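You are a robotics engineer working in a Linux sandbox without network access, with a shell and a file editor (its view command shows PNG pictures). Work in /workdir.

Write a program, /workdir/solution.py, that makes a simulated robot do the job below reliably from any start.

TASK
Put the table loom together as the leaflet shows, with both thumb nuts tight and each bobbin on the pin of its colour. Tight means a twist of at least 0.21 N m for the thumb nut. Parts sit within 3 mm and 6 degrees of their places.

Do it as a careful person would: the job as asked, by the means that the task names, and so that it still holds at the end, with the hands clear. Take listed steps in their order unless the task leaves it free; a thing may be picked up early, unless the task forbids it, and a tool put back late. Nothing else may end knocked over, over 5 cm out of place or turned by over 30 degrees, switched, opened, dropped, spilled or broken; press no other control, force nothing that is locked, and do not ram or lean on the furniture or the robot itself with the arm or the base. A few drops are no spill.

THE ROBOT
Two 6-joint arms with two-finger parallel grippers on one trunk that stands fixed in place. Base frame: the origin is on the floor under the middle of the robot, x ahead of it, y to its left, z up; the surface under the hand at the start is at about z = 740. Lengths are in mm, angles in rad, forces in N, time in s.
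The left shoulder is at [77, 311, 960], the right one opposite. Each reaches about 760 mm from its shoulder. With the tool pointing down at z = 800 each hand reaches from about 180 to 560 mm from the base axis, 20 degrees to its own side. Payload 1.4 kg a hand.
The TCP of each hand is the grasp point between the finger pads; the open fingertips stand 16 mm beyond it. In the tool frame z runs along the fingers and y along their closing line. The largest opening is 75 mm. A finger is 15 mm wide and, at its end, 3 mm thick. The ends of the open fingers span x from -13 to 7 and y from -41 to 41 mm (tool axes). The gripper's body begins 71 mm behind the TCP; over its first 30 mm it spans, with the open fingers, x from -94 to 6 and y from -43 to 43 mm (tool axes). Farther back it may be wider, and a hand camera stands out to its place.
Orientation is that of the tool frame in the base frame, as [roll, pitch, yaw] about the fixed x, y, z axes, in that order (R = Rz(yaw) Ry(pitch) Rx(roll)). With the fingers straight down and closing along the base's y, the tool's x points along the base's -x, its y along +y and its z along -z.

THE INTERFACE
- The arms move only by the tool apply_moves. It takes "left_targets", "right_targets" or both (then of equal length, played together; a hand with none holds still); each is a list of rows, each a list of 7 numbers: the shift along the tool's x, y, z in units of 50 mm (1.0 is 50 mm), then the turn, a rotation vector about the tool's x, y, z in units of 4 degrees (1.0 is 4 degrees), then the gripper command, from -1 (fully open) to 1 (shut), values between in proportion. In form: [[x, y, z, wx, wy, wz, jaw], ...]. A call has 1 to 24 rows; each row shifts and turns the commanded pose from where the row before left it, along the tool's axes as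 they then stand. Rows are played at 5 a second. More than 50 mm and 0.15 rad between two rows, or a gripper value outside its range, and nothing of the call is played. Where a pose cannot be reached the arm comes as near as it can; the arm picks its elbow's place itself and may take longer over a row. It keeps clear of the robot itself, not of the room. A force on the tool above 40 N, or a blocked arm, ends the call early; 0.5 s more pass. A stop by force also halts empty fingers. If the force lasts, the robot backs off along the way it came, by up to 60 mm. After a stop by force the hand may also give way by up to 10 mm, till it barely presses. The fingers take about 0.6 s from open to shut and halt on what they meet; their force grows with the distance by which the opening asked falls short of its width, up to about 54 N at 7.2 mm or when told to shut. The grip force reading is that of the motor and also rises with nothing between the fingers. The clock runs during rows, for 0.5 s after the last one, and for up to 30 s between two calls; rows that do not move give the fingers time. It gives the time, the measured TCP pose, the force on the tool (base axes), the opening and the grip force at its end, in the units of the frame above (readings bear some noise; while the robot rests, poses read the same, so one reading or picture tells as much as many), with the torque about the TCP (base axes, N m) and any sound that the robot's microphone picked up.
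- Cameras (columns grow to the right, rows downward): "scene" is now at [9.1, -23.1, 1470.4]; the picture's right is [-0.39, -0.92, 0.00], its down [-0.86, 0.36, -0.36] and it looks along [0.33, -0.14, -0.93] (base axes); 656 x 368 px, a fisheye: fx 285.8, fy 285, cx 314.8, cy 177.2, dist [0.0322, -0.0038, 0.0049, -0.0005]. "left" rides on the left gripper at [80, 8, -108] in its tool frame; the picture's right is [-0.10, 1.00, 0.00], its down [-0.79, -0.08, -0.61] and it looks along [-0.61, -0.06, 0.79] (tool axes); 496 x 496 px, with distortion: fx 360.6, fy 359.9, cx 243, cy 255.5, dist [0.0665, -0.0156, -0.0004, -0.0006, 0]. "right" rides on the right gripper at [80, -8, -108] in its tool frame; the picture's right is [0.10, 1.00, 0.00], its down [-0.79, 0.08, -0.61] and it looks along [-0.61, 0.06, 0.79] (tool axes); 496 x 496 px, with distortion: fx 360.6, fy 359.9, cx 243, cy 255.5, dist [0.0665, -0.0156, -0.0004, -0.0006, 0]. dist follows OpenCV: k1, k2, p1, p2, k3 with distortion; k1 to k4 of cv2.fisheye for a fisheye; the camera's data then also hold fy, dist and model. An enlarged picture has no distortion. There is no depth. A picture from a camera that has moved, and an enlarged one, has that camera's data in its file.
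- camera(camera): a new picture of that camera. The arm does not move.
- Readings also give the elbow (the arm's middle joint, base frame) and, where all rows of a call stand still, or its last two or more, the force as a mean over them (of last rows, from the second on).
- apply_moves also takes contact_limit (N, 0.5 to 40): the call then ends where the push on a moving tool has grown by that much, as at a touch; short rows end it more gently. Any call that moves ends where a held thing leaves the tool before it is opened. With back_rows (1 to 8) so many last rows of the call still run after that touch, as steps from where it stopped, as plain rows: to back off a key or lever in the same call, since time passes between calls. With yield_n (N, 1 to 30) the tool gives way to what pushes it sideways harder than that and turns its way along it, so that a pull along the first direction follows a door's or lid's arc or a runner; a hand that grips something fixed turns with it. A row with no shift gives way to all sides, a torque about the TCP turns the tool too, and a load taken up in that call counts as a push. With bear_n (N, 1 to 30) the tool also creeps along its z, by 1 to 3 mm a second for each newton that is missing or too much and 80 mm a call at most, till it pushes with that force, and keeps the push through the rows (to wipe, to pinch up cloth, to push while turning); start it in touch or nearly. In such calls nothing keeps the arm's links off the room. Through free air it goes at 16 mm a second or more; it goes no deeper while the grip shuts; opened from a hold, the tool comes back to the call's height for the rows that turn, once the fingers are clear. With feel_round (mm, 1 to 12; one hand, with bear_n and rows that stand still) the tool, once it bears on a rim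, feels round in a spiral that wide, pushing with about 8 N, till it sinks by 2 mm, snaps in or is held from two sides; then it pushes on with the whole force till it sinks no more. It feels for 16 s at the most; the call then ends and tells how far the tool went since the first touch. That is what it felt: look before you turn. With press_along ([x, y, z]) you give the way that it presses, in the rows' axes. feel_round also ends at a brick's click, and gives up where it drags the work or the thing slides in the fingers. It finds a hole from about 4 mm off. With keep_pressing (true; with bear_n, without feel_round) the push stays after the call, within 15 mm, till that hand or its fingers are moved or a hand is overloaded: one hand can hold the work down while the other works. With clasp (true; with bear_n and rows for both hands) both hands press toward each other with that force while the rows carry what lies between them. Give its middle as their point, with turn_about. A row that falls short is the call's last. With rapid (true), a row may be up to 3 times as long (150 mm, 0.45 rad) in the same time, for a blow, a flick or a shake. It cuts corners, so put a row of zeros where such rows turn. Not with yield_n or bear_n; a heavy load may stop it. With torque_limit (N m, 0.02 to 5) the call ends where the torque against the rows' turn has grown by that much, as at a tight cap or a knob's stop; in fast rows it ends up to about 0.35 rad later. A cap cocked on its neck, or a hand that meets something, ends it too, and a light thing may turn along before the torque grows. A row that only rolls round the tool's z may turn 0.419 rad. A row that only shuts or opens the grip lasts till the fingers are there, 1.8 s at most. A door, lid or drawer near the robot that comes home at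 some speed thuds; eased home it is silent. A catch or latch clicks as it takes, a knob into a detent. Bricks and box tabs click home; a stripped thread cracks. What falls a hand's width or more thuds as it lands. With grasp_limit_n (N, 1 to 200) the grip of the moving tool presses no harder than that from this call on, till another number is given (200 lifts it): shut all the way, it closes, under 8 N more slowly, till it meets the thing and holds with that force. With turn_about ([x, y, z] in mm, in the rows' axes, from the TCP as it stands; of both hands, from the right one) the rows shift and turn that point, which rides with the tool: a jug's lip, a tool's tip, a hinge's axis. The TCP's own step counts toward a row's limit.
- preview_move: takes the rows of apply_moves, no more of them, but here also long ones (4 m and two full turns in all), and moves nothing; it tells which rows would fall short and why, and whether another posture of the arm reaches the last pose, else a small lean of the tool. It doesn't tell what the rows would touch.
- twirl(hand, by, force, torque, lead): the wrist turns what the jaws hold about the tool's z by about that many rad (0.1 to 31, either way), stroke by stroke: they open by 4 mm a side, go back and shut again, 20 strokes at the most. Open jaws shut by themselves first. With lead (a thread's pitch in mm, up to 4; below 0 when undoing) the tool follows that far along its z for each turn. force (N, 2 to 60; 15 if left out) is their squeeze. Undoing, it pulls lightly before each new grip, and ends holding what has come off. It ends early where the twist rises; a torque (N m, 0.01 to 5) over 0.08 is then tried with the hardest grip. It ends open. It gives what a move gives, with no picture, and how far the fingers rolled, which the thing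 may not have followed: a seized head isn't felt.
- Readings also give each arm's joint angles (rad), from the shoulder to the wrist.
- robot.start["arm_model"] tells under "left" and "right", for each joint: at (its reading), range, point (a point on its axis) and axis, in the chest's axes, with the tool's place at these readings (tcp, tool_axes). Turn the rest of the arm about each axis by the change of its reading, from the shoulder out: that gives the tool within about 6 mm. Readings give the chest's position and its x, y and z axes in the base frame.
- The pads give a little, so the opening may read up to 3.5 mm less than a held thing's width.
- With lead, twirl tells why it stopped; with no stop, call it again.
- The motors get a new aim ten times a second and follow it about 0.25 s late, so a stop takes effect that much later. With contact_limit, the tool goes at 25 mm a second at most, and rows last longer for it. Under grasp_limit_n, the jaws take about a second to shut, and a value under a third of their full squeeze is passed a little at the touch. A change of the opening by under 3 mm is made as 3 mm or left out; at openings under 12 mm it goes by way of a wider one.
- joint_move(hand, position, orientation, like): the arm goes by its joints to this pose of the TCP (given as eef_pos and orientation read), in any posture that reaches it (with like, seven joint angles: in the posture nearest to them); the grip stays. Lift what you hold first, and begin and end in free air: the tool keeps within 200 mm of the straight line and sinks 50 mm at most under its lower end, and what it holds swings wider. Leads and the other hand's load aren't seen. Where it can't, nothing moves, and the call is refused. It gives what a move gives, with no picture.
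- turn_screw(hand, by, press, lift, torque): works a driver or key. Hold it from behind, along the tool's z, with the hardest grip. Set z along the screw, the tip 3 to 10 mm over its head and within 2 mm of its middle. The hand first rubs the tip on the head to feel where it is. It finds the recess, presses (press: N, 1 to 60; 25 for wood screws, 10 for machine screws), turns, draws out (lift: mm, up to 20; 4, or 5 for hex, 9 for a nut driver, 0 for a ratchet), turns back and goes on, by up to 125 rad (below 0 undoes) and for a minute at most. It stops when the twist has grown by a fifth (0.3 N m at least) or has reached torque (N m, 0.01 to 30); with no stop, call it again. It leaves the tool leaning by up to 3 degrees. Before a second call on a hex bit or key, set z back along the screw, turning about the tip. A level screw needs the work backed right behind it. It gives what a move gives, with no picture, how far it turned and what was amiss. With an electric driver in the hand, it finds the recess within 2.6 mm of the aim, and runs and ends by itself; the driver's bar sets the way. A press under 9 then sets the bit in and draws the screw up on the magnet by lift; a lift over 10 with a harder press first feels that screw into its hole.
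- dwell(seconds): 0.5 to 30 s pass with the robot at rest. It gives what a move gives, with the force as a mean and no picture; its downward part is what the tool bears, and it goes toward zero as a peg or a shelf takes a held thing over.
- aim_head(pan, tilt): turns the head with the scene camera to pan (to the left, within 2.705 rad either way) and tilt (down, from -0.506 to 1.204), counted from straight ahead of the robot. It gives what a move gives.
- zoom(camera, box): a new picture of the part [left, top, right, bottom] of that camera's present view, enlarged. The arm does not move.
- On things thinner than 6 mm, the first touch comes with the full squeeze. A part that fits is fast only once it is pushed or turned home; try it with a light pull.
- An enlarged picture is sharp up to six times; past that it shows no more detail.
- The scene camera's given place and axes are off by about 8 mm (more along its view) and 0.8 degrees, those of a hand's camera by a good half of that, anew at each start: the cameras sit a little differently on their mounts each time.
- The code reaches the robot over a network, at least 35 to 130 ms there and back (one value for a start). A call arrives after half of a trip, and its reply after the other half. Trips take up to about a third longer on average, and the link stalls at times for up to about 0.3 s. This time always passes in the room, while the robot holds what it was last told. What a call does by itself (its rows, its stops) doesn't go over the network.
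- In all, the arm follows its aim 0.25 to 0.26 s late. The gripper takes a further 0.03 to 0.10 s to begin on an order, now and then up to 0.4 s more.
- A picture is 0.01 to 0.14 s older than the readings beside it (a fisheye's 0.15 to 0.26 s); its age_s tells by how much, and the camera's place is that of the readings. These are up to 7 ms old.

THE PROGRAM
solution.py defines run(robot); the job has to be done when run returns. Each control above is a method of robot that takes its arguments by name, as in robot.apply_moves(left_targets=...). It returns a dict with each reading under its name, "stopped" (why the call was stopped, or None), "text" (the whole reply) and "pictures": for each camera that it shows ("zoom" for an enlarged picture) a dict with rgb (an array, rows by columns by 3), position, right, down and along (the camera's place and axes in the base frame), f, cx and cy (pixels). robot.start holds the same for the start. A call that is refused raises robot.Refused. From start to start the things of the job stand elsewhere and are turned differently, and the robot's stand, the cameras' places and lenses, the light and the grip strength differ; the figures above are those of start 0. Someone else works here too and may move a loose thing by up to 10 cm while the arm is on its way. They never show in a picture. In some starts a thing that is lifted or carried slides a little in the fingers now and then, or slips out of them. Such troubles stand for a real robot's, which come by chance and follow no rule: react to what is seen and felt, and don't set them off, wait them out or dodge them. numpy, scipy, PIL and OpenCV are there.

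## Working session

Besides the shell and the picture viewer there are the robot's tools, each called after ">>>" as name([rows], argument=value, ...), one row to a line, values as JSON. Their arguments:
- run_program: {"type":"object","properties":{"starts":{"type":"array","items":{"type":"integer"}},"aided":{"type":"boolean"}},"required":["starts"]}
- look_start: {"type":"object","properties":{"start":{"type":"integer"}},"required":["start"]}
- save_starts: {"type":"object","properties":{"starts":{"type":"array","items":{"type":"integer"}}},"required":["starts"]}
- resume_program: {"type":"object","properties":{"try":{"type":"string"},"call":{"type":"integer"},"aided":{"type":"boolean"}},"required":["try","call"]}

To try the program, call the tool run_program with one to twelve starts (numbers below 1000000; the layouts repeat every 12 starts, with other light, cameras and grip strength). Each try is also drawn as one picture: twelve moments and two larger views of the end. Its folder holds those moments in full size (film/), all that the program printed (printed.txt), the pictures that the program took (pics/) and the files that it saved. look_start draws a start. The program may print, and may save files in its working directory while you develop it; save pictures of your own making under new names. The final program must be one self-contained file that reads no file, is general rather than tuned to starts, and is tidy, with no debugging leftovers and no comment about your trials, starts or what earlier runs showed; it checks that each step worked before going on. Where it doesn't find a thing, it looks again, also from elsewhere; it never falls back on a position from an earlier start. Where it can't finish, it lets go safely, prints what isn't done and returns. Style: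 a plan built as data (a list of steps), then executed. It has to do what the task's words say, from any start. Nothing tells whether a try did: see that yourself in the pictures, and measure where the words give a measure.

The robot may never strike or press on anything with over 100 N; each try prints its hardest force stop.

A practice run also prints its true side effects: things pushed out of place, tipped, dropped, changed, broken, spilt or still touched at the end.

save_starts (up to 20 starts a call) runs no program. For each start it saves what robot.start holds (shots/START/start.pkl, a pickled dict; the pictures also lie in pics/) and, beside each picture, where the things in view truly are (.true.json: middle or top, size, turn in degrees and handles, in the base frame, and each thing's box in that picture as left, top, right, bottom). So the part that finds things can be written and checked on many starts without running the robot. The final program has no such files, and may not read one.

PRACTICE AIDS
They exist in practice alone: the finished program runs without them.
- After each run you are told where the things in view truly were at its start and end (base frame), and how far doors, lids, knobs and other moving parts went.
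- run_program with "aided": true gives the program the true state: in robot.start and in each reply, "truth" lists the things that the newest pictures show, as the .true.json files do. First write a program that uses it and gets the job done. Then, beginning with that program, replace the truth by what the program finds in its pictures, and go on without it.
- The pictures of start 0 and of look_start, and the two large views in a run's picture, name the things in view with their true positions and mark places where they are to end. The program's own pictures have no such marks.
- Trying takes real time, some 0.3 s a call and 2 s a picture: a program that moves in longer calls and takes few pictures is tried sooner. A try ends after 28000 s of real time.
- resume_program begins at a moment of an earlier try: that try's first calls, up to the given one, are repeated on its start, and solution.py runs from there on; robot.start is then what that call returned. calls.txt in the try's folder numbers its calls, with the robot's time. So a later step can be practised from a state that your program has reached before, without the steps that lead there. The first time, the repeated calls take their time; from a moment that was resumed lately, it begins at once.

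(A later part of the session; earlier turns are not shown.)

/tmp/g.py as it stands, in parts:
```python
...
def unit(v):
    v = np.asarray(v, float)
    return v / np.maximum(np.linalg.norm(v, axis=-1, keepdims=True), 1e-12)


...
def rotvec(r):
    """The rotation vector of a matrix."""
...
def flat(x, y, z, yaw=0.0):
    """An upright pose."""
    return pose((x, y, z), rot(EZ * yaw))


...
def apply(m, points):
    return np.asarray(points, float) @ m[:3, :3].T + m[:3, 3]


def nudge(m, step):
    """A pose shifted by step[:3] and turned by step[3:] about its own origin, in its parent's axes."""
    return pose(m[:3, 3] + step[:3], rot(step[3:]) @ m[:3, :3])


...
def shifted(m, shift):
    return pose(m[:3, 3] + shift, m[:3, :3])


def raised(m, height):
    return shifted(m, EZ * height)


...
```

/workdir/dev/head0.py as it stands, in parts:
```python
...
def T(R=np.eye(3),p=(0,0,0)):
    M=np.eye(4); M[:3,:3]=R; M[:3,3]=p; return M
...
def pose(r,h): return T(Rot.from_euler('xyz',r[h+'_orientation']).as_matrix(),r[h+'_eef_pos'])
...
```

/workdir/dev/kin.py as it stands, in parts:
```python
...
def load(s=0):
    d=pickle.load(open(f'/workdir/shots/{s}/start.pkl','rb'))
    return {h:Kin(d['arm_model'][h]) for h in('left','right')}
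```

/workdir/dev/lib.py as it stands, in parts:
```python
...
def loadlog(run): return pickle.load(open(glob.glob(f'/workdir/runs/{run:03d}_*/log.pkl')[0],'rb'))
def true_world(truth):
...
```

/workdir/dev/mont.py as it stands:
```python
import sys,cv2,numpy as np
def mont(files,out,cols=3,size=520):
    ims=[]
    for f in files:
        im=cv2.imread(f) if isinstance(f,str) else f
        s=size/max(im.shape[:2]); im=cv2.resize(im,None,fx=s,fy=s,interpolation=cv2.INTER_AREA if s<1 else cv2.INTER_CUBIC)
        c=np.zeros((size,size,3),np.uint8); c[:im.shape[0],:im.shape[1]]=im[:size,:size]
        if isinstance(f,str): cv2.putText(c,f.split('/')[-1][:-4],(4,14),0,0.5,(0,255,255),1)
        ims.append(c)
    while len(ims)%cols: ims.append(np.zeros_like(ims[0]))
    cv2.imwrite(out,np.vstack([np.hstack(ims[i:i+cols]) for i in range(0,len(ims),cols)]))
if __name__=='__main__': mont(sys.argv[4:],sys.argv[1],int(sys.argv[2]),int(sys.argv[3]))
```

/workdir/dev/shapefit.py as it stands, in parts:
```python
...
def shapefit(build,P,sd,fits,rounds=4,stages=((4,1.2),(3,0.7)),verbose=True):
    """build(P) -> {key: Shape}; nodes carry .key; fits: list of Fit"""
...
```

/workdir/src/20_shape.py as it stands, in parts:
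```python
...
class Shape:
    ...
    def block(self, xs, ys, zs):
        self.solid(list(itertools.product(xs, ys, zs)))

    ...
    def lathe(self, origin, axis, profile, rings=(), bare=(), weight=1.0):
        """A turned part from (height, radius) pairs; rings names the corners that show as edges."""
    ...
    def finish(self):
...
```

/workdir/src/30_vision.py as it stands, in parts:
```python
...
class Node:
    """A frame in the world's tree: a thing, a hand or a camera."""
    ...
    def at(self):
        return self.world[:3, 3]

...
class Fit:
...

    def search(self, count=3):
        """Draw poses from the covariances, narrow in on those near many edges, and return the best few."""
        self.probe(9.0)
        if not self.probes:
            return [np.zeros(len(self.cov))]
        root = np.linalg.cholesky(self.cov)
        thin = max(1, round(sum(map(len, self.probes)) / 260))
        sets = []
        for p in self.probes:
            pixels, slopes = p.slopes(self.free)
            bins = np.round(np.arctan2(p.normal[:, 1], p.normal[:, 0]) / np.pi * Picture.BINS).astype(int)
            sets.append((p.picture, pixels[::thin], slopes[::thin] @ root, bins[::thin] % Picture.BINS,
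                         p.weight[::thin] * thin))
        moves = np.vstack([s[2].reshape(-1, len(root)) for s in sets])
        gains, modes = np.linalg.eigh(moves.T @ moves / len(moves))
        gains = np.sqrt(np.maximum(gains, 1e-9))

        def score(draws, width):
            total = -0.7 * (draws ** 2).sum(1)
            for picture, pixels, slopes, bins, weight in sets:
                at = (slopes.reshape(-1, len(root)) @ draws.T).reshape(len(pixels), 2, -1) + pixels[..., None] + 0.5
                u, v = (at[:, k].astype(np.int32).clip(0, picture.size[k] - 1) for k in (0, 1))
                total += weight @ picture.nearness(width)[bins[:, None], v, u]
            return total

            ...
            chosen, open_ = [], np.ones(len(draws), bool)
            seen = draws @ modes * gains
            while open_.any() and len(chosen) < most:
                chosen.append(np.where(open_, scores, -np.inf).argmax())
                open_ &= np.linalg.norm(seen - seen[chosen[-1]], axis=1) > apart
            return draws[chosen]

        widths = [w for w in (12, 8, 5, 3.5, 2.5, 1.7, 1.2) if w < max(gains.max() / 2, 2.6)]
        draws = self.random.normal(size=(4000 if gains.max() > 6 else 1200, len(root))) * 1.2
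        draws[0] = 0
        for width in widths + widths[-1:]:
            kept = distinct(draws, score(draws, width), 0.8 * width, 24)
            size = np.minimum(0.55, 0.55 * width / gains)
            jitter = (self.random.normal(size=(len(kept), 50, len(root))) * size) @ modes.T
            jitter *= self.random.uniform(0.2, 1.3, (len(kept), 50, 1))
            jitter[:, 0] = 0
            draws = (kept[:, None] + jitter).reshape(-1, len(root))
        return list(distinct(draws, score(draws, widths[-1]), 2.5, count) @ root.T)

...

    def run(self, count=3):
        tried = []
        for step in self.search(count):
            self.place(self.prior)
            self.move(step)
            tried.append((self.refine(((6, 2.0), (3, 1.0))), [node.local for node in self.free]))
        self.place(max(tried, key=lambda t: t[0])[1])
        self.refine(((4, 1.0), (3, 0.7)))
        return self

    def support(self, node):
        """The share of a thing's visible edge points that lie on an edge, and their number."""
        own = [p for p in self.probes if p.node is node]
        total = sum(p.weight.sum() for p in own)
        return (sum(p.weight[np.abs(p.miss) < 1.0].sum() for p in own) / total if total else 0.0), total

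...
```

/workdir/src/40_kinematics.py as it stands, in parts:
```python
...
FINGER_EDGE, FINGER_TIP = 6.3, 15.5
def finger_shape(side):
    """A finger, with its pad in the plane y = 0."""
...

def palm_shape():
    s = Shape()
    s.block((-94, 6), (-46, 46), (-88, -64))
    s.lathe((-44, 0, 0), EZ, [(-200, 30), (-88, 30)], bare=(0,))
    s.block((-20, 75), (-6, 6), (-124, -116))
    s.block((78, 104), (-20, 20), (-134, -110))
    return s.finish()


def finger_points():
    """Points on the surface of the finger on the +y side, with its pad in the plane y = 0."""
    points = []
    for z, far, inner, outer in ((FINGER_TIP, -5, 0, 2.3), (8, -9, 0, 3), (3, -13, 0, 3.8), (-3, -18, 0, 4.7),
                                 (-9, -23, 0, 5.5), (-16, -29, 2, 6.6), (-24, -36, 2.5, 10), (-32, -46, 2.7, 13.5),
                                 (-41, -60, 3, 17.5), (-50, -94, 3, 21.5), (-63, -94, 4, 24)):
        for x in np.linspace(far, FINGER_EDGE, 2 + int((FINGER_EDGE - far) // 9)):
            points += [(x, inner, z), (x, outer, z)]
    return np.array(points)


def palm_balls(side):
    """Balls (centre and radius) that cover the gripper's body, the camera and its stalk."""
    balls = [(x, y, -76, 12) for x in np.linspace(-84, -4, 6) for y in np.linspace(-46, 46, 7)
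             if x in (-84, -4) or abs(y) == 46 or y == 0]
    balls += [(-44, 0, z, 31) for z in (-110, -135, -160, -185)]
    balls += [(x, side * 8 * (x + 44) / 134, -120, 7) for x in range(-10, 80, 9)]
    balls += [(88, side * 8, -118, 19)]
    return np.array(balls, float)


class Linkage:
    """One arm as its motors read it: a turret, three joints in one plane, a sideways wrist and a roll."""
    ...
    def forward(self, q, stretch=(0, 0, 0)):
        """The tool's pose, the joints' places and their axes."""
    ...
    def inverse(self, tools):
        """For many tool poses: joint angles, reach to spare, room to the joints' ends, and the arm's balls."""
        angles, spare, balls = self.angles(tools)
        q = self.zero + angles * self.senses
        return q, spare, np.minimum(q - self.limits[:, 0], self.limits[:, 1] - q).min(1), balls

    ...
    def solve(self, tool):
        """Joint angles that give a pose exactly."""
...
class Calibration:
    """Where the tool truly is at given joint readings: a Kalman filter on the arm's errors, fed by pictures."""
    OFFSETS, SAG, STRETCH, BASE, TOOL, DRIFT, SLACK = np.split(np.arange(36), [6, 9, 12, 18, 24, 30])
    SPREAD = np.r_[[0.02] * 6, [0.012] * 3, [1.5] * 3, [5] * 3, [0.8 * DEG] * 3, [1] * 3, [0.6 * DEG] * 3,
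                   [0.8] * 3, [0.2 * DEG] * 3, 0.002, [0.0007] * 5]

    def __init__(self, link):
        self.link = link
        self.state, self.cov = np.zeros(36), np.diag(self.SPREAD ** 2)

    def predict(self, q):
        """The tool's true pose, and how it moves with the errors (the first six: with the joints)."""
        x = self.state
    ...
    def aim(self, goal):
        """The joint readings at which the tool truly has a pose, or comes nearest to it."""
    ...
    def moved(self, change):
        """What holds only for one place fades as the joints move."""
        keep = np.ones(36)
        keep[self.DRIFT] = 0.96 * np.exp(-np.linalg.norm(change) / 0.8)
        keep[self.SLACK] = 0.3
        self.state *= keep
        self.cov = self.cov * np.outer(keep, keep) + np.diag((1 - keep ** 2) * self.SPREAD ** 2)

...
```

```bash
cd /workdir && python3 - <<'E'
s=open('src/40_kinematics.py').read()
a=s.index('def palm_shape'); b=s.index('def palm_balls')
s=s[:a]+'''def palm_shape():
    s = Shape()
    s.block((-94, 6), (-46, 46), (-88, -64))
    s.block((0, 12), (-60, 60), (-88, -57))
    s.lathe((-44, 0, 0), EZ, [(-200, 30), (-88, 30)], bare=(0,))
    return s.finish()


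def limb_shape(length):
    s = Shape()
    s.lathe((0, 0, 0), EX, [(-35, 45), (length + 35, 45)], bare=(0,))
    return s.finish()


def finger_points():
    """Points on the surface of the finger on the +y side, with its pad in the plane y = 0."""
    points = []
    for z, far, inner, outer in ((FINGER_TIP, -6, 0, 2.6), (10, -10.5, 0, 3.6), (4, -15.5, 0, 4.7), (-3, -21.5, 0, 5.9),
                                 (-11, -28, 0.5, 7.4), (-20, -36, 1, 11), (-29, -43, 1.5, 15), (-38, -54, 2, 18.5),
                                 (-47, -72, 2.5, 22), (-54, -94, 3, 24), (-63, -94, 3, 25)):
        for x in np.linspace(far, FINGER_EDGE, 2 + int((FINGER_EDGE - far) // (7 if z > -30 else 12))):
            points += [(x, inner, z), (x, outer, z)]
    return np.array(points)


'''+s[b:]
s=s.replace("SPREAD = np.r_[[0.02] * 6, [0.012] * 3,","SPREAD = np.r_[0.015, 0.015, 0.015, 0.03, 0.03, 0.03, [0.006] * 3,").replace("[0.8] * 3, [0.2 * DEG] * 3, 0.002,","[0.7] * 3, [0.15 * DEG] * 3, 0.002,")
s=s.replace("np.diag(self.SPREAD ** 2)\n\n    def predict","np.diag(self.SPREAD ** 2)\n        self.state[self.SAG] = 0.005\n\n    def predict")
open('src/40_kinematics.py','w').write(s)

s=open('src/30_vision.py').read()
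s=s.replace('''    def search(self, count=3):
        """Draw poses from the covariances, narrow in on those near many edges, and return the best few."""''','''    def search(self, count, lead):
        """Draw poses of the leading nodes, narrow in on those near many edges, and return the best few."""''')
s=s.replace("root = np.linalg.cholesky(self.cov)\n","root = np.linalg.cholesky(self.cov)[:, :6 * lead]\n        size = root.shape[1]\n")
s=s.replace("s[2].reshape(-1, len(root))","s[2].reshape(-1, size)").replace("slopes.reshape(-1, len(root))","slopes.reshape(-1, size)").replace("else 1200, len(root))","else 1200, size)")
s=s.replace("""            size = np.minimum(0.55, 0.55 * width / gains)
            jitter = (self.random.normal(size=(len(kept), 50, len(root))) * size) @ modes.T""","""            jitter = self.random.normal(size=(len(kept), 50, size)) * np.minimum(0.55, 0.55 * width / gains) @ modes.T""")
s=s.replace("(kept[:, None] + jitter).reshape(-1, len(root))","(kept[:, None] + jitter).reshape(-1, size)")
s=s.replace('''    def run(self, count=3):
        tried = []
        for step in self.search(count):''','''    def run(self, count=3, lead=1):
        tried = []
        for step in self.search(count, lead):''')
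s=s.replace('''    def support(self, node):
        """The share of a thing's visible edge points that lie on an edge, and their number."""
        own = [p for p in self.probes if p.node is node]''','''    def support(self, *nodes):
        """The share of some things' visible edge points that lie on an edge, and their number."""
        own = [p for p in self.probes if p.node in nodes]''')
open('src/30_vision.py','w').write(s)
E
cat > src/45_grips.py <<'E'


# ---------------------------------------------------------------------------
# Ways to hold each kind of part
# ---------------------------------------------------------------------------

DOWN = np.diag([-1.0, 1.0, -1.0])
PAD_MIDDLE = np.array([-2.0, 0.0, 5.0])
PAD_POINTS = np.array([(x, 0, z) for z in np.arange(14.0, -10, -2.5) for x in np.arange(5, 0.83 * z - 18, -2.5)])
FINGER_POINTS = finger_points()


def tools_apply(tools, points):
    """Points of the tool, for each of many tool poses."""
    return points @ tools[:, :3, :3].transpose(0, 2, 1) + tools[:, None, :3, 3]


class Kind:
    """A kind of part: its shape, the turns that leave it alike, and its grips as tool poses in its frame.

    Each pinch is a closing line's bearing, a width, and places for the pads' middle with a price for each.
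    """

    def __init__(self, name, turns, pinches):
        self.name, self.shape = name, SHAPES[name]
        self.round = turns > 2
        self.alike = np.array([flat(0, 0, 0, a) for a in np.arange(turns) * 2 * np.pi / turns])
        grips, widths, prices = [], [], []
        for (bearing, width, places), lean in itertools.product(pinches, np.arange(-180, 180, 7.5) * DEG):
            frame = rot(EZ * bearing * DEG) @ rot(-EY * lean) @ DOWN
            for x, z, price in places:
                grips.append(pose((x, 0, z) - frame @ PAD_MIDDLE, frame))
                widths.append(width)
                prices.append(price)
        grips, widths = np.array(grips), np.array(widths, float)
        across = grips[:, None, :3, 1] * widths[:, None, None] / 2
        pads, fingers = tools_apply(grips, PAD_POINTS), tools_apply(grips, FINGER_POINTS * (1, 0, 1))
        palm = palm_balls(0)
        touch = np.min([(self.distance(pads + side * (across - unit(across))) < 0).sum(1) for side in (-1, 1)], 0)
        room = np.min([self.distance(fingers + side * (across + 2 * unit(across))).min(1) for side in (-1, 1)], 0)
        keep = (touch >= 8) & (room > 0.3) & ((self.distance(tools_apply(grips, palm[:, :3])) - palm[:, 3]).min(1) > 6)
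        self.grips, self.widths, self.prices = grips[keep], widths[keep], (prices + 14 / np.maximum(touch, 1))[keep]
        low, high = self.shape.low, self.shape.high
        grid = np.array(list(itertools.product(*(np.linspace(a, b, 2 + int((b - a) // 14)) for a, b in zip(low, high)))))
        self.points = np.vstack([grid[self.shape.distance(grid) < 5], self.shape.corners[::5]])

    def distance(self, points):
        return self.shape.distance(points.reshape(-1, 3)).reshape(points.shape[:-1])


def places(xs, zs, price=0.0, per_mm=0.0):
    return [(x, z, price + per_mm * abs(x)) for x in xs for z in zs]


KINDS = {kind.name: kind for kind in (
    Kind('side', 2, [(0, 16, places((-38, -20, 0, 20, 38), (66, 74), 0, 0.01) + places((-76, -60), (52,), 0, 0.015)
                      + places((-77,), (70,), 0, 0.015))]),
    Kind('heddle', 2, [(0, 10, places((-52, -40, -20, 0, 20), (109,), 0, 0.01) + places((-55,), (80, 95), 0.8))]),
    Kind('roller', 2, [(0, 32.6, places((-52, -40, -20, 0, 20, 40), (0, 3), 0, 0.015))]),
    Kind('rail', 2, [(0, 18, places((-76, -60, -45, -38, -30, -22, 0, 30), (10, 12, 14), 0, 0.012))]),
    Kind('nut', 48, [(0, 28.4, places((0,), (10, 12, 14, 16)))]),
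    Kind('bobbin', 36, [(0, 27.5, places((0,), (26, 33)))]),
    Kind('comb', 2, [(0, 12, places((-13, 0), (28,)))]
         + [(bearing, 19, places((0,), (66, 76), 0.6)) for bearing in range(0, 180, 15)]))}


def clearance(balls, things, limit=40.0):
    """The least distance from the table and from things, for each row of balls (centre and radius)."""
    centres, radii = balls[..., :3].reshape(-1, 3), balls[..., 3].ravel()
    least = np.minimum(centres[:, 2] - TABLE_Z - radii, limit)
    for thing in things:
        own = apply(inv(thing.world), centres)
        near = np.maximum(thing.shape.low - own, own - thing.shape.high).max(1) - radii < least
        if near.any():
            least[near] = np.minimum(least[near], thing.shape.distance(own[near]) - radii[near])
    return least.reshape(balls.shape[:-1]).min(-1)
E
cat > src/50_arm.py <<'E'


# ---------------------------------------------------------------------------
# One arm: moving its true pose, by rows of apply_moves
# ---------------------------------------------------------------------------

OPEN = 75.0


def camera_pose(picture):
    axes = np.array([picture['right'], picture['down'], picture['along']]).T
    return pose(picture['position'], Rotation.from_matrix(axes).as_matrix())


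def between(a, b, step, turn):
    """Poses on the straight way from a to b, without a."""
    way = gap(a, b)
    count = max(1, int(np.ceil(max(np.linalg.norm(way[:3]) / step, np.linalg.norm(way[3:]) / turn))))
    return [nudge(a, way * i / count) for i in range(1, count + 1)]


class Arm:
    SHAKE = np.array([0.008, 0.006, 0.008, 0.02, 0.025, 0.03])
    FADING = np.array([1, 1, -0.8, -0.8, 0.6, 0.6, -0.45, -0.45, 0.3, 0.3, -0.15, -0.15, 0])

    def __init__(self, robot, name):
        self.robot, self.name = robot, name
        self.side = 1 if name == 'left' else -1
        start = robot.start
        self.link = Linkage(start['arm_model'][name], pose(start['chest position'], np.array(start['chest axes']).T))
        self.calibration = Calibration(self.link)
        self.hand = Node(name, np.eye(4), palm_shape(), margin=2)
        self.fingers = [Node('finger', np.eye(4), finger_shape(side), self.hand, margin=1.3) for side in (-1, 1)]
        self.limbs = [Node('limb', np.eye(4), limb_shape(length), margin=5) for length in self.link.lengths]
        self.q = self.held = self.stopped = None
        self.read(start)
        self.command, self.aim, self.bias, self.opening = self.reading, self.q, np.zeros(6), self.width
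        self.camera = Node('camera', inv(self.reading) @ camera_pose(start['pictures'][name]), parent=self.hand)

    @property
    def body(self):
        return [self.hand, *self.fingers, *self.limbs]

    def read(self, reply):
        self.reading = pose(reply[self.name + '_eef_pos'],
                            Rotation.from_euler('xyz', reply[self.name + '_orientation']).as_matrix())
        q = self.link.solve(self.reading)
        if self.q is not None:
            self.calibration.moved(q - self.q)
        self.q, self.width, self.stopped = q, reply[self.name + '_width'], reply.get('stopped')
        self.force, self.torque = np.array(reply[self.name + '_force']), np.array(reply[self.name + '_torque'])
        self.hand.local = self.calibration.predict(q)[0]
        for finger, side in zip(self.fingers, (-1, 1)):
            finger.local = pose((0, side * self.width / 2, 0))
        joints = self.link.forward(q)[1]
        for limb, a, b in zip(self.limbs, joints[1:], joints[2:]):
            along, across = unit(b - a), unit(np.cross(b - a, b - joints[0] + EZ))
            limb.local = pose(a, np.array([along, across, np.cross(along, across)]).T)

    @property
    def aimed(self):
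        """The true pose that the arm was last sent to."""
        return self.calibration.predict(self.aim)[0]

    def play(self, path, opening=None, **options):
        """Go through joint angles; the opening is one for all or one for each. False if the arm was stopped."""
        openings = np.broadcast_to(self.opening if opening is None else opening, len(path))
        targets, last = [], self.command
        for q, width in zip(path, openings):
            targets += [(m, width) for m in between(last, self.link.forward(q + self.bias)[0], 49, 0.148)]
            last = targets[-1][0]
        self.aim, self.opening = path[-1], openings[-1]
        for first in range(0, len(targets), 24):
            rows, passed = [], []
            for target, width in targets[first:first + 24]:
                step = inv(self.command) @ target
                rows.append([*(step[:3, 3] / 50), *(rotvec(step[:3, :3]) / (4 * DEG)), 1 - 2 * width / OPEN])
                passed += between(self.command, target, 1, 0.004)
                self.command = target
            self.read(self.robot.apply_moves(**{self.name + '_targets': np.array(rows).tolist()}, **options))
            if self.stopped:
                self.command = min(passed, key=lambda m: np.linalg.norm(gap(m, self.reading) * (1, 1, 1, 150, 150, 150)))
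                self.aim = self.link.solve(self.command) - self.bias
                log(f'  STOPPED {self.name}: {self.stopped} F {self.force}')  #DEV
                return False
        return True

    def line(self, *goals, step=25.0, turn=0.1):
        """Joint angles along straight ways through true poses."""
        ends = (self.aimed, *goals)
        return [self.calibration.aim(m) for a, b in zip(ends, ends[1:]) for m in between(a, b, step, turn)]

    def settling(self, q):
        """A fading shake of the joints, which frees them from their friction."""
        return list(q + self.FADING[:, None] * self.SHAKE)

    def balls(self, tools, widths, slack=0.0):
        """For many tool poses: reach to spare, room to the joints' ends, and balls that cover hand and arm."""
        _, spare, room, arm = self.link.inverse(tools)
        reach = np.broadcast_to(widths, len(tools))[:, None] / 2 + slack * (FINGER_POINTS[:, 1] > 0)
        fingers = [tools_apply(tools, (FINGER_POINTS + reach[..., None] * EY) * (1, side, 1)) for side in (-1, 1)]
        palm = palm_balls(self.side)
        centres = np.concatenate([*fingers, tools_apply(tools, palm[:, :3]), arm[..., :3]], 1)
        radii = np.r_[np.zeros(len(FINGER_POINTS) * 2), palm[:, 3] + 3, arm[0, :, 3] + 3]
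        return spare, room, np.concatenate([centres, np.broadcast_to(radii[:, None], (*centres.shape[:2], 1))], 2)

    def prices(self, tools, widths, slack, things):
        """How awkward each tool pose is to work at and to rise from; infinite where it cannot be done."""
        higher = tools.copy()
        higher[:, 2, 3] += 35
        spare, room = np.min([self.link.inverse(t)[1:3] for t in (tools, higher)], 0)
        prices = np.full(len(tools), np.inf)
        able = np.flatnonzero((spare > 5) & (room > 0.07))
        for some in np.array_split(able, 1 + len(able) // 300) if len(able) else ():
            clear = clearance(self.balls(tools[some], widths[some], slack)[2], things, 8.0)
            price = 4 * np.exp(-spare[some] / 10) + 3 * np.exp(-room[some] / 0.12) + 3 * np.exp(-clear / 1.5)
            prices[some] = np.where(clear > 0.4, price + 0.6 * (1 + tools[some, 2, 2]), np.inf)
        return prices

    def lifted(self, tool, level):
        """A pose raised to a level, and drawn toward the shoulder where that is out of reach."""
        tool = raised(tool, max(0, level - tool[2, 3]))
        back = unit((self.link.points[0] - tool[:3, 3]) * (1, 1, 0))
        for _ in range(40):
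            if self.link.inverse(tool[None])[1][0] > 6:
                break
            tool = shifted(tool, 4 * back)
        return tool

    def route(self, goal, things, width):
        """Joint angles that go up, over and down to a true pose, as low as is safe; None if there is no way."""
        start, best = self.aimed, (8.0, None)
        for level in np.arange(min(start[2, 3], goal[2, 3]), 1100, 12):
            ups = [self.lifted(m, level) for m in (start, goal)]
            a, b = self.link.inverse(np.array(ups))[0]
            count = 1 + int(max(np.linalg.norm(gap(*ups)[:3]) / 15, np.abs(a - b).max() / 0.05))
            tools = np.array([self.link.forward(q)[0] for q in np.linspace(a, b, count + 1)])
            _, room, balls = self.balls(tools, width)
            if self.held:
                carried = tools_apply(tools @ self.held.local, self.held.kind.points)
                balls = np.concatenate([balls, np.pad(carried, ((0, 0), (0, 0), (0, 1)))], 1)
            clear = clearance(balls, things).min()
            if room.min() > 0.03 and clear > best[0]:
                best = (clear, ups)
                if clear > 20:
                    break
        if best[1] is None:
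            return None
        up, over = best[1]
        a, b = self.calibration.aim(up), self.calibration.aim(over)
        count = 1 + int(max(np.linalg.norm(gap(up, over)[:3]) / 38, np.abs(a - b).max() / 0.11,
                            np.linalg.norm(gap(up, over)[3:]) / 0.13))
        down = [self.calibration.aim(m) for m in between(over, goal, 22, 0.1)]
        return self.line(up, step=35) + [a] + list(np.linspace(a, b, count + 1)[1:]) + [b] + down
E
cat > /tmp/v.py <<'E'
import time; t=time.time()
log=print
exec(open('/workdir/dev/lib.py').read()); exec(open('/workdir/dev/shapefit.py').read())
print(time.time()-t,{k:(len(v.grips),len(v.points)) for k,v in KINDS.items()})
class R: pass
r=R(); r.start=pickle.load(open('/workdir/shots/0/start.pkl','rb'))
A={h:Arm(r,h) for h in('left','right')}
def rate(arm,kind,P,slack,things):
    tools=(P@kind.alike[:,None]@kind.grips[None]).reshape(-1,4,4)
    pr=arm.prices(tools,np.tile(kind.widths,len(kind.alike)),slack,things).reshape(len(kind.alike),-1)
    return pr.min(0),tools.reshape(len(kind.alike),-1,4,4)[pr.argmin(0),np.arange(pr.shape[1])]
def desc(arm,T):
    q,sp,room,_=arm.link.inverse(T[None]); z=T[:3,2]
    return f'{T[:3,3].round()} lean {np.degrees(np.arccos(-z[2])):.0f} az {np.degrees(np.arctan2(z[1],z[0])):.0f} camz {T[2,0]:.1f} spare {sp[0]:.0f} room {room[0]:.2f}'
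import json
for st in (4,0,10,3):
    tr=json.load(open(f'/workdir/shots/{st}/pics/000_scene.true.json'))['things']
    yb={4:-120,0:-70,10:-20,3:30}[st]
    T0=loadlog(4); W=true_world(T0[10][2]['truth'])+[n for n in true_world(T0[38][2]['truth']) if 'frame' in n.name]
    for n in W: n.local=shifted(n.local,(0,yb+70,0))
    B=flat(585,yb,740); print('=== yb',yb)
    plan=[('side',flat(25,-75,8)),('side',flat(25,75,8)),('heddle',flat(25,0,8,np.pi/2)),('warp',flat(85,0,79,np.pi/2)),('kilim',flat(-35,0,79,np.pi/2)),('rail',flat(25,-75,92)),('rail',flat(25,75,92)),('nut',flat(25,-75,113)),('nut',flat(25,75,113)),('yellow b',flat(-100,-6,22)),('blue',flat(-100,36,22)),('red b',flat(-100,78,22)),('comb',flat(-100,-64,8,np.pi/2))]
    done=[]
    for name,G in plan:
        part=sorted([n for n in W if name in n.name and n not in done],key=lambda n:abs(n.at[1]-yb))[0]; kind=KINDS[[k for k in KINDS if k in part.name][0]]; th=[n for n in W if n is not part]; t=time.time()
        for h,a in A.items():
            p1,t1=rate(a,kind,part.world,7,th); p2,t2=rate(a,kind,B@G,3,th); tot=p1+p2+kind.prices; i=tot.argmin()
            if np.isfinite(tot[i]): print(f'{name:8s} {h:5s} {tot[i]:.1f} pick {desc(a,t1[i])} | place {desc(a,t2[i])}')
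            elif np.isfinite(p2.min()): i=(p2+kind.prices).argmin(); print(f'{name:8s} {h:5s} place only {p2[i]+kind.prices[i]:.1f} {desc(a,t2[i])}')
        part.local=B@G; done.append(part)
    print(time.time()-t)
E
time python3 /tmp/v.py
```

```text
0.9642379283905029 {'side': (254, 313), 'heddle': (173, 202), 'roller': (343, 178), 'rail': (827, 86), 'nut': (192, 46), 'bobbin': (96, 75), 'comb': (895, 96)}
=== yb -120
side     left  place only 4.6 [ 528. -195.  817.] lean 75 az 0 camz -1.0 spare 13 room 0.59
side     right 2.6 pick [478. 195. 814.] lean 68 az 0 camz -0.9 spare 24 room 0.60 | place [ 528. -195.  818.] lean 68 az 0 camz -0.9 spare 257 room 0.59
side     left  1.0 pick [535. 245. 811.] lean 52 az 0 camz -0.8 spare 219 room 0.90 | place [585. -45. 815.] lean 52 az 0 camz -0.8 spare 43 room 0.98
side     right place only 0.4 [605. -45. 816.] lean 45 az 0 camz -0.7 spare 56 room 1.08
heddle   left  3.0 pick [515.  45. 852.] lean 82 az 0 camz -1.0 spare 217 room 0.38 | place [610. -75. 856.] lean 82 az -90 camz -1.0 spare 15 room 0.36
kilim    left  place only 2.7 [550. -95. 823.] lean 60 az -90 camz -0.9 spare 21 room 0.68
kilim    right 4.3 pick [ 585. -387.  766.] lean 38 az -91 camz -0.6 spare 10 room 0.35 | place [ 550. -105.  825.] lean 38 az 90 camz -0.6 spare 34 room 0.57
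rail     left  place only 3.1 [ 529. -195.  845.] lean 82 az 0 camz -1.0 spare 23 room 0.54
rail     right 4.6 pick [525.  95. 760.] lean 45 az 0 camz -0.7 spare 31 room 0.85 | place [ 575. -195.  848.] lean 45 az 0 camz -0.7 spare 136 room 1.33
rail     left  4.9 pick [510. 145. 760.] lean 45 az 0 camz -0.7 spare 191 room 1.03 | place [560. -45. 848.] lean 45 az 0 camz -0.7 spare 33 room 0.93
rail     right 5.7 pick [479. 145. 760.] lean 45 az 0 camz -0.7 spare 19 room 0.75 | place [529. -45. 848.] lean 45 az 0 camz -0.7 spare 113 room 1.13
nut      right 2.7 pick [ 454. -313.  762.] lean 45 az 29 camz -0.7 spare 259 room 0.72 | place [ 608. -200.  871.] lean 45 az 68 camz -0.7 spare 32 room 0.70
nut      left  place only 1.6 [609. -40. 864.] lean 82 az -75 camz -1.0 spare 68 room 0.59
nut      right 2.8 pick [ 454. -378.  762.] lean 45 az 29 camz -0.7 spare 236 room 0.82 | place [607. -49. 871.] lean 45 az 52 camz -0.7 spare 43 room 1.02
yellow b left  place only 0.7 [ 483. -122.  790.] lean 45 az -60 camz -0.7 spare 72 room 1.08
yellow b right 0.7 pick [ 517. -341.  774.] lean 15 az -1 camz -0.3 spare 93 room 0.96 | place [ 482. -127.  792.] lean 15 az 20 camz -0.3 spare 93 room 0.91
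blue     left  place only 0.7 [481. -81. 791.] lean 38 az -40 camz -0.6 spare 77 room 1.14
blue     right 0.7 pick [ 517. -279.  774.] lean 23 az -1 camz -0.4 spare 126 room 1.20 | place [484. -88. 792.] lean 23 az 70 camz -0.4 spare 93 room 0.94
red b    left  place only 0.7 [483. -38. 791.] lean 38 az -60 camz -0.6 spare 96 room 1.21
red b    right 0.8 pick [ 515. -402.  781.] lean 23 az -21 camz -0.4 spare 116 room 1.15 | place [481. -41. 799.] lean 23 az -10 camz -0.4 spare 73 room 0.87
comb     left  place only 1.3 [ 482. -180.  815.] lean 52 az -60 camz -0.8 spare 56 room 1.03
comb     right 1.2 pick [ 481. -458.  814.] lean 23 az -61 camz -0.4 spare 114 room 0.96 | place [ 482. -186.  818.] lean 23 az 30 camz -0.4 spare 136 room 1.09
0.35075926780700684
=== yb -70
side     left  2.1 pick [517. 245. 810.] lean 68 az 0 camz -0.9 spare 279 room 0.48 | place [ 567. -145.  814.] lean 68 az 0 camz -0.9 spare 20 room 0.75
side     right place only 0.3 [ 605. -145.  817.] lean 38 az 0 camz -0.6 spare 70 room 1.17
side     left  0.7 pick [555. 295. 819.] lean 52 az 0 camz -0.8 spare 203 room 0.98 | place [605.   5. 823.] lean 52 az 0 camz -0.8 spare 58 room 1.07
side     right place only 0.5 [605.   5. 823.] lean 52 az 0 camz -0.8 spare 53 room 1.04
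heddle   left  2.3 pick [535.  95. 852.] lean 82 az 0 camz -1.0 spare 231 room 0.32 | place [610. -45. 856.] lean 82 az -90 camz -1.0 spare 24 room 0.32
heddle   right 4.7 pick [555.  95. 852.] lean 82 az 0 camz -1.0 spare 90 room 0.68 | place [610. -75. 856.] lean 82 az 90 camz -1.0 spare 32 room 0.14
kilim    left  place only 2.0 [550. -45. 823.] lean 52 az -90 camz -0.8 spare 23 room 0.74
kilim    right place only 1.4 [550. -95. 823.] lean 52 az 90 camz -0.8 spare 49 room 0.65
rail     left  place only 2.0 [ 575. -145.  845.] lean 75 az 0 camz -1.0 spare 29 room 0.69
rail     right 5.7 pick [479. 145. 760.] lean 45 az 0 camz -0.7 spare 19 room 0.75 | place [ 529. -145.  848.] lean 45 az 0 camz -0.7 spare 162 room 1.18
rail     left  4.4 pick [533. 195. 760.] lean 45 az 0 camz -0.7 spare 187 room 1.05 | place [583.   5. 848.] lean 45 az 0 camz -0.7 spare 47 room 1.07
rail     right place only 1.7 [583.   5. 845.] lean 75 az 0 camz -1.0 spare 124 room 0.88
nut      right 2.6 pick [ 454. -258.  762.] lean 45 az -31 camz -0.7 spare 247 room 0.77 | place [ 608. -150.  871.] lean 45 az 68 camz -0.7 spare 33 room 0.78
nut      left  place only 1.6 [609.  10. 863.] lean 68 az -75 camz -0.9 spare 55 room 0.64
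nut      right 3.5 pick [ 454. -329.  762.] lean 45 az 36 camz -0.7 spare 241 room 0.79 | place [607.   1. 871.] lean 45 az 52 camz -0.7 spare 25 room 0.84
yellow b left  place only 0.7 [481. -74. 791.] lean 38 az -30 camz -0.6 spare 80 room 1.15
yellow b right 0.7 pick [ 517. -291.  774.] lean 15 az -1 camz -0.3 spare 95 room 0.96 | place [482. -77. 792.] lean 15 az 20 camz -0.3 spare 72 room 0.84
blue     left  place only 0.7 [482. -31. 791.] lean 30 az -50 camz -0.5 spare 76 room 1.14
blue     right 0.7 pick [ 517. -230.  774.] lean 23 az 9 camz -0.4 spare 121 room 1.18 | place [484. -38. 792.] lean 23 az 70 camz -0.4 spare 72 room 0.90
red b    left  place only 0.7 [483.  12. 791.] lean 38 az -60 camz -0.6 spare 121 room 1.23
red b    right 0.9 pick [ 516. -350.  773.] lean 38 az -41 camz -0.6 spare 167 room 1.13 | place [480.   9. 791.] lean 38 az -10 camz -0.6 spare 86 room 1.04
comb     left  place only 1.2 [ 482. -130.  816.] lean 45 az -45 camz -0.7 spare 69 room 1.13
comb     right 1.2 pick [ 480. -409.  814.] lean 23 az -31 camz -0.4 spare 140 room 1.11 | place [ 483. -137.  818.] lean 23 az 60 camz -0.4 spare 110 room 0.95
0.3451366424560547
=== yb -20
side     left  1.3 pick [517. 295. 819.] lean 60 az 0 camz -0.9 spare 265 room 0.69 | place [567. -95. 823.] lean 60 az 0 camz -0.9 spare 41 room 0.87
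side     right place only 0.4 [605. -95. 817.] lean 38 az 0 camz -0.6 spare 52 room 1.09
side     left  0.6 pick [555. 345. 812.] lean 45 az 0 camz -0.7 spare 173 room 1.13 | place [605.  55. 816.] lean 45 az 0 camz -0.7 spare 61 room 1.10
side     right place only 0.7 [585.  55. 815.] lean 60 az 0 camz -0.9 spare 58 room 0.93
heddle   left  2.5 pick [535. 145. 852.] lean 82 az 0 camz -1.0 spare 256 room 0.24 | place [610.   5. 856.] lean 82 az -90 camz -1.0 spare 34 room 0.24
heddle   right 2.9 pick [535. 145. 852.] lean 75 az 0 camz -1.0 spare 52 room 0.64 | place [610. -45. 856.] lean 75 az 90 camz -1.0 spare 17 room 0.29
kilim    left  place only 1.5 [550.   5. 823.] lean 52 az -90 camz -0.8 spare 38 room 0.70
kilim    right place only 1.4 [550. -45. 823.] lean 52 az 90 camz -0.8 spare 45 room 0.67
rail     left  6.3 pick [479. 195. 760.] lean 45 az 0 camz -0.7 spare 239 room 0.81 | place [529. -95. 848.] lean 45 az 0 camz -0.7 spare 19 room 0.75
rail     right place only 1.7 [583. -95. 845.] lean 75 az 0 camz -1.0 spare 181 room 0.68
rail     left  4.3 pick [533. 245. 760.] lean 45 az 0 camz -0.7 spare 198 room 1.00 | place [583.  55. 848.] lean 45 az 0 camz -0.7 spare 74 room 1.18
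rail     right place only 1.7 [583.  55. 845.] lean 75 az 0 camz -1.0 spare 91 room 0.81
nut      left  6.1 pick [ 454. -208.  761.] lean 52 az -39 camz -0.8 spare 53 room 0.90 | place [606. -91. 870.] lean 52 az -45 camz -0.8 spare 17 room 0.73
nut      right 2.8 pick [ 454. -208.  762.] lean 45 az -31 camz -0.7 spare 226 room 0.87 | place [ 608. -100.  871.] lean 45 az 68 camz -0.7 spare 29 room 0.82
nut      left  place only 1.5 [608.  60. 866.] lean 52 az -68 camz -0.8 spare 44 room 0.86
nut      right 4.5 pick [ 454. -272.  761.] lean 52 az -46 camz -0.8 spare 236 room 0.74 | place [607.  51. 870.] lean 52 az 53 camz -0.8 spare 32 room 0.91
yellow b left  place only 0.7 [482. -23. 791.] lean 30 az -40 camz -0.5 spare 82 room 1.17
yellow b right 0.7 pick [ 516. -242.  774.] lean 23 az 9 camz -0.4 spare 124 room 1.19 | place [482. -28. 792.] lean 23 az 40 camz -0.4 spare 79 room 1.01
blue     left  1.5 pick [ 516. -177.  771.] lean 52 az -21 camz -0.8 spare 25 room 0.79 | place [482.  20. 789.] lean 52 az -60 camz -0.8 spare 175 room 1.09
blue     right 0.8 pick [ 517. -180.  774.] lean 23 az 19 camz -0.4 spare 111 room 1.15 | place [483.  13. 792.] lean 23 az 60 camz -0.4 spare 52 room 0.87
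red b    left  place only 0.7 [483.  62. 791.] lean 38 az -60 camz -0.6 spare 143 room 1.18
red b    right 0.9 pick [ 515. -301.  773.] lean 38 az -31 camz -0.6 spare 174 room 1.12 | place [480.  59. 791.] lean 38 az -10 camz -0.6 spare 49 room 0.93
comb     left  place only 1.2 [482. -81. 817.] lean 38 az -45 camz -0.6 spare 73 room 1.18
comb     right 1.2 pick [ 480. -359.  814.] lean 23 az -31 camz -0.4 spare 148 room 1.11 | place [483. -87. 818.] lean 23 az 60 camz -0.4 spare 94 room 0.93
0.3349614143371582
=== yb 30
side     left  0.9 pick [555. 345. 819.] lean 60 az 0 camz -0.9 spare 224 room 0.87 | place [605. -45. 823.] lean 60 az 0 camz -0.9 spare 49 room 0.96
side     right place only 0.4 [605. -45. 816.] lean 45 az 0 camz -0.7 spare 56 room 1.08
side     left  0.5 pick [555. 395. 813.] lean 38 az 0 camz -0.6 spare 135 room 1.34 | place [605. 105. 817.] lean 38 az 0 camz -0.6 spare 56 room 1.11
side     right place only 1.0 [567. 105. 814.] lean 68 az 0 camz -0.9 spare 51 room 0.78
heddle   left  3.0 pick [535. 195. 852.] lean 75 az 0 camz -1.0 spare 266 room 0.46 | place [610.  55. 856.] lean 75 az -90 camz -1.0 spare 16 room 0.28
heddle   right 3.4 pick [503. 195. 852.] lean 75 az 0 camz -1.0 spare 26 room 0.55 | place [610. -27. 856.] lean 75 az 90 camz -1.0 spare 18 room 0.31
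kilim    left  place only 1.4 [550.  55. 823.] lean 52 az -90 camz -0.8 spare 46 room 0.67
kilim    right 7.2 pick [ 585. -247.  762.] lean 45 az 89 camz -0.7 spare 8 room 0.29 | place [550.   5. 821.] lean 45 az 90 camz -0.7 spare 21 room 0.73
rail     left  4.9 pick [510. 245. 760.] lean 45 az 0 camz -0.7 spare 221 room 0.89 | place [560. -45. 848.] lean 45 az 0 camz -0.7 spare 33 room 0.93
rail     right place only 1.7 [583. -45. 845.] lean 75 az 0 camz -1.0 spare 155 room 0.77
rail     left  4.3 pick [533. 295. 760.] lean 45 az 0 camz -0.7 spare 202 room 0.98 | place [583. 105. 848.] lean 45 az 0 camz -0.7 spare 98 room 1.24
rail     right place only 1.7 [583. 105. 845.] lean 75 az 0 camz -1.0 spare 54 room 0.75
nut      left  4.4 pick [ 454. -158.  761.] lean 52 az -39 camz -0.8 spare 93 room 1.04 | place [607. -41. 870.] lean 52 az -53 camz -0.8 spare 36 room 0.96
nut      right 3.1 pick [ 453. -159.  762.] lean 45 az -23 camz -0.7 spare 215 room 0.92 | place [608. -49. 871.] lean 45 az 60 camz -0.7 spare 32 room 0.91
nut      left  3.2 pick [ 454. -222.  761.] lean 52 az -46 camz -0.8 spare 44 room 0.86 | place [608. 110. 870.] lean 52 az -68 camz -0.8 spare 50 room 0.81
yellow b left  1.8 pick [ 516. -188.  778.] lean 52 az -31 camz -0.8 spare 26 room 0.80 | place [482.  28. 796.] lean 52 az -60 camz -0.8 spare 178 room 1.08
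yellow b right 0.8 pick [ 516. -192.  774.] lean 23 az 9 camz -0.4 spare 115 room 1.16 | place [482.  22. 792.] lean 23 az 40 camz -0.4 spare 51 room 0.91
blue     left  1.1 pick [ 516. -127.  772.] lean 45 az -21 camz -0.7 spare 40 room 0.91 | place [483.  70. 790.] lean 45 az -60 camz -0.7 spare 170 room 1.09
blue     right 0.9 pick [ 517. -130.  773.] lean 30 az 19 camz -0.5 spare 128 room 1.30 | place [484.  62. 791.] lean 30 az 70 camz -0.5 spare 46 room 0.96
red b    left  place only 0.7 [483. 112. 791.] lean 38 az -60 camz -0.6 spare 158 room 1.12
red b    right 1.1 pick [ 515. -250.  779.] lean 45 az -31 camz -0.7 spare 186 room 1.01 | place [484. 103. 797.] lean 45 az 80 camz -0.7 spare 60 room 1.04
comb     left  place only 1.2 [481. -32. 817.] lean 30 az -30 camz -0.5 spare 72 room 1.07
comb     right 1.2 pick [ 481. -308.  814.] lean 23 az -61 camz -0.4 spare 128 room 0.88 | place [482. -36. 818.] lean 23 az 30 camz -0.4 spare 79 room 0.95
0.3511803150177002
real	0m20.603s
user	0m39.049s
sys	0m0.414s
```

```bash
cd /workdir && python3 - <<'E'
s=open('src/45_grips.py').read()
s=s.replace("Each pinch is a closing line's bearing, a width,","Each pinch is a turn (degrees) that takes y to its closing line, a width,")
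s=s.replace("for (bearing, width, places), lean in","for (turn, width, places), lean in").replace("rot(EZ * bearing * DEG) @ rot(-EY * lean) @ DOWN","rot(turn * DEG) @ rot(-EY * lean) @ DOWN")
s=s.replace("grips.append(pose((x, 0, z) - frame @ PAD_MIDDLE, frame))","grips.append(pose(rot(turn * DEG) @ (x, 0, z) - frame @ PAD_MIDDLE, frame))")
s=s.replace("[(0, 16,","[(0 * EZ, 16,").replace("[(0, 10,","[(0 * EZ, 10,").replace("[(0, 18,","[(0 * EZ, 18,").replace("[(0, 28.4","[(0 * EZ, 28.4").replace("[(0, 27.5","[(0 * EZ, 27.5").replace("[(0, 12,","[(0 * EZ, 12,").replace("[(bearing, 19,","[(bearing * EZ, 19,")
s=s.replace("[(0, 32.6, places((-52, -40, -20, 0, 20, 40), (0, 3), 0, 0.015))]","[(roll * EX, 32.6, places((-52, -40, -20, 0), (0, 3, 5), 0, 0.015)) for roll in range(-50, 51, 10)]")
open('src/45_grips.py','w').write(s)
E
sed -i "s/if np.isfinite(tot\[i\]): print/if kind.name!='roller': continue\n            if np.isfinite(tot[i]): print/; s/camz {T\[2,0\]:.1f}/tiltY {np.degrees(np.arcsin(T[2,1])):.0f}/" /tmp/v.py; python3 /tmp/v.py
cat > /tmp/w.py <<'E'
exec(open('/workdir/dev/lib.py').read())
L=loadlog(4); L6=loadlog(6)
ims=[L[6][2]['pictures']['zoom']['rgb'][260:500,130:530],L6[11][2]['pictures']['zoom']['rgb'][60:330,0:300],L[30][2]['pictures']['zoom']['rgb'][120:320,80:400],L6[16][2]['pictures']['zoom']['rgb'][20:190,40:270]]
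mont([np.ascontiguousarray((255*(i[...,::-1]/255.)**.55).astype(np.uint8)) for i in ims],'/tmp/a.png',2,900)
E
python3 /tmp/w.py
```

```text
2.6634278297424316 {'side': (254, 313), 'heddle': (173, 202), 'roller': (3846, 178), 'rail': (827, 86), 'nut': (192, 46), 'bobbin': (96, 75), 'comb': (895, 96)}
=== yb -120
kilim    left  place only 0.7 [ 548. -116.  822.] lean 48 az -42 tiltY 40 spare 58 room 1.04
kilim    right 1.1 pick [ 583. -375.  769.] lean 18 az 56 tiltY -10 spare 44 room 0.35 | place [ 548. -123.  828.] lean 18 az 57 tiltY -10 spare 51 room 0.68
0.3483922481536865
=== yb -70
kilim    left  place only 0.7 [548. -66. 822.] lean 45 az -33 tiltY 40 spare 75 room 1.03
kilim    right 1.2 pick [ 583. -326.  769.] lean 25 az 66 tiltY -10 spare 48 room 0.40 | place [548. -74. 828.] lean 25 az 67 tiltY -10 spare 46 room 0.73
0.33766841888427734
=== yb -20
kilim    left  place only 0.6 [549. -16. 822.] lean 36 az -59 tiltY 20 spare 59 room 1.03
kilim    right 1.3 pick [ 583. -276.  768.] lean 31 az 72 tiltY -10 spare 52 room 0.46 | place [549. -24. 827.] lean 31 az 73 tiltY -10 spare 40 room 0.80
0.3184051513671875
=== yb 30
kilim    left  place only 0.6 [549.  34. 823.] lean 30 az -50 tiltY 20 spare 68 room 0.98
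kilim    right 1.4 pick [ 584. -227.  767.] lean 46 az 79 tiltY -10 spare 51 room 0.48 | place [549.  25. 826.] lean 46 az 80 tiltY -10 spare 48 room 0.93
0.26483702659606934
```

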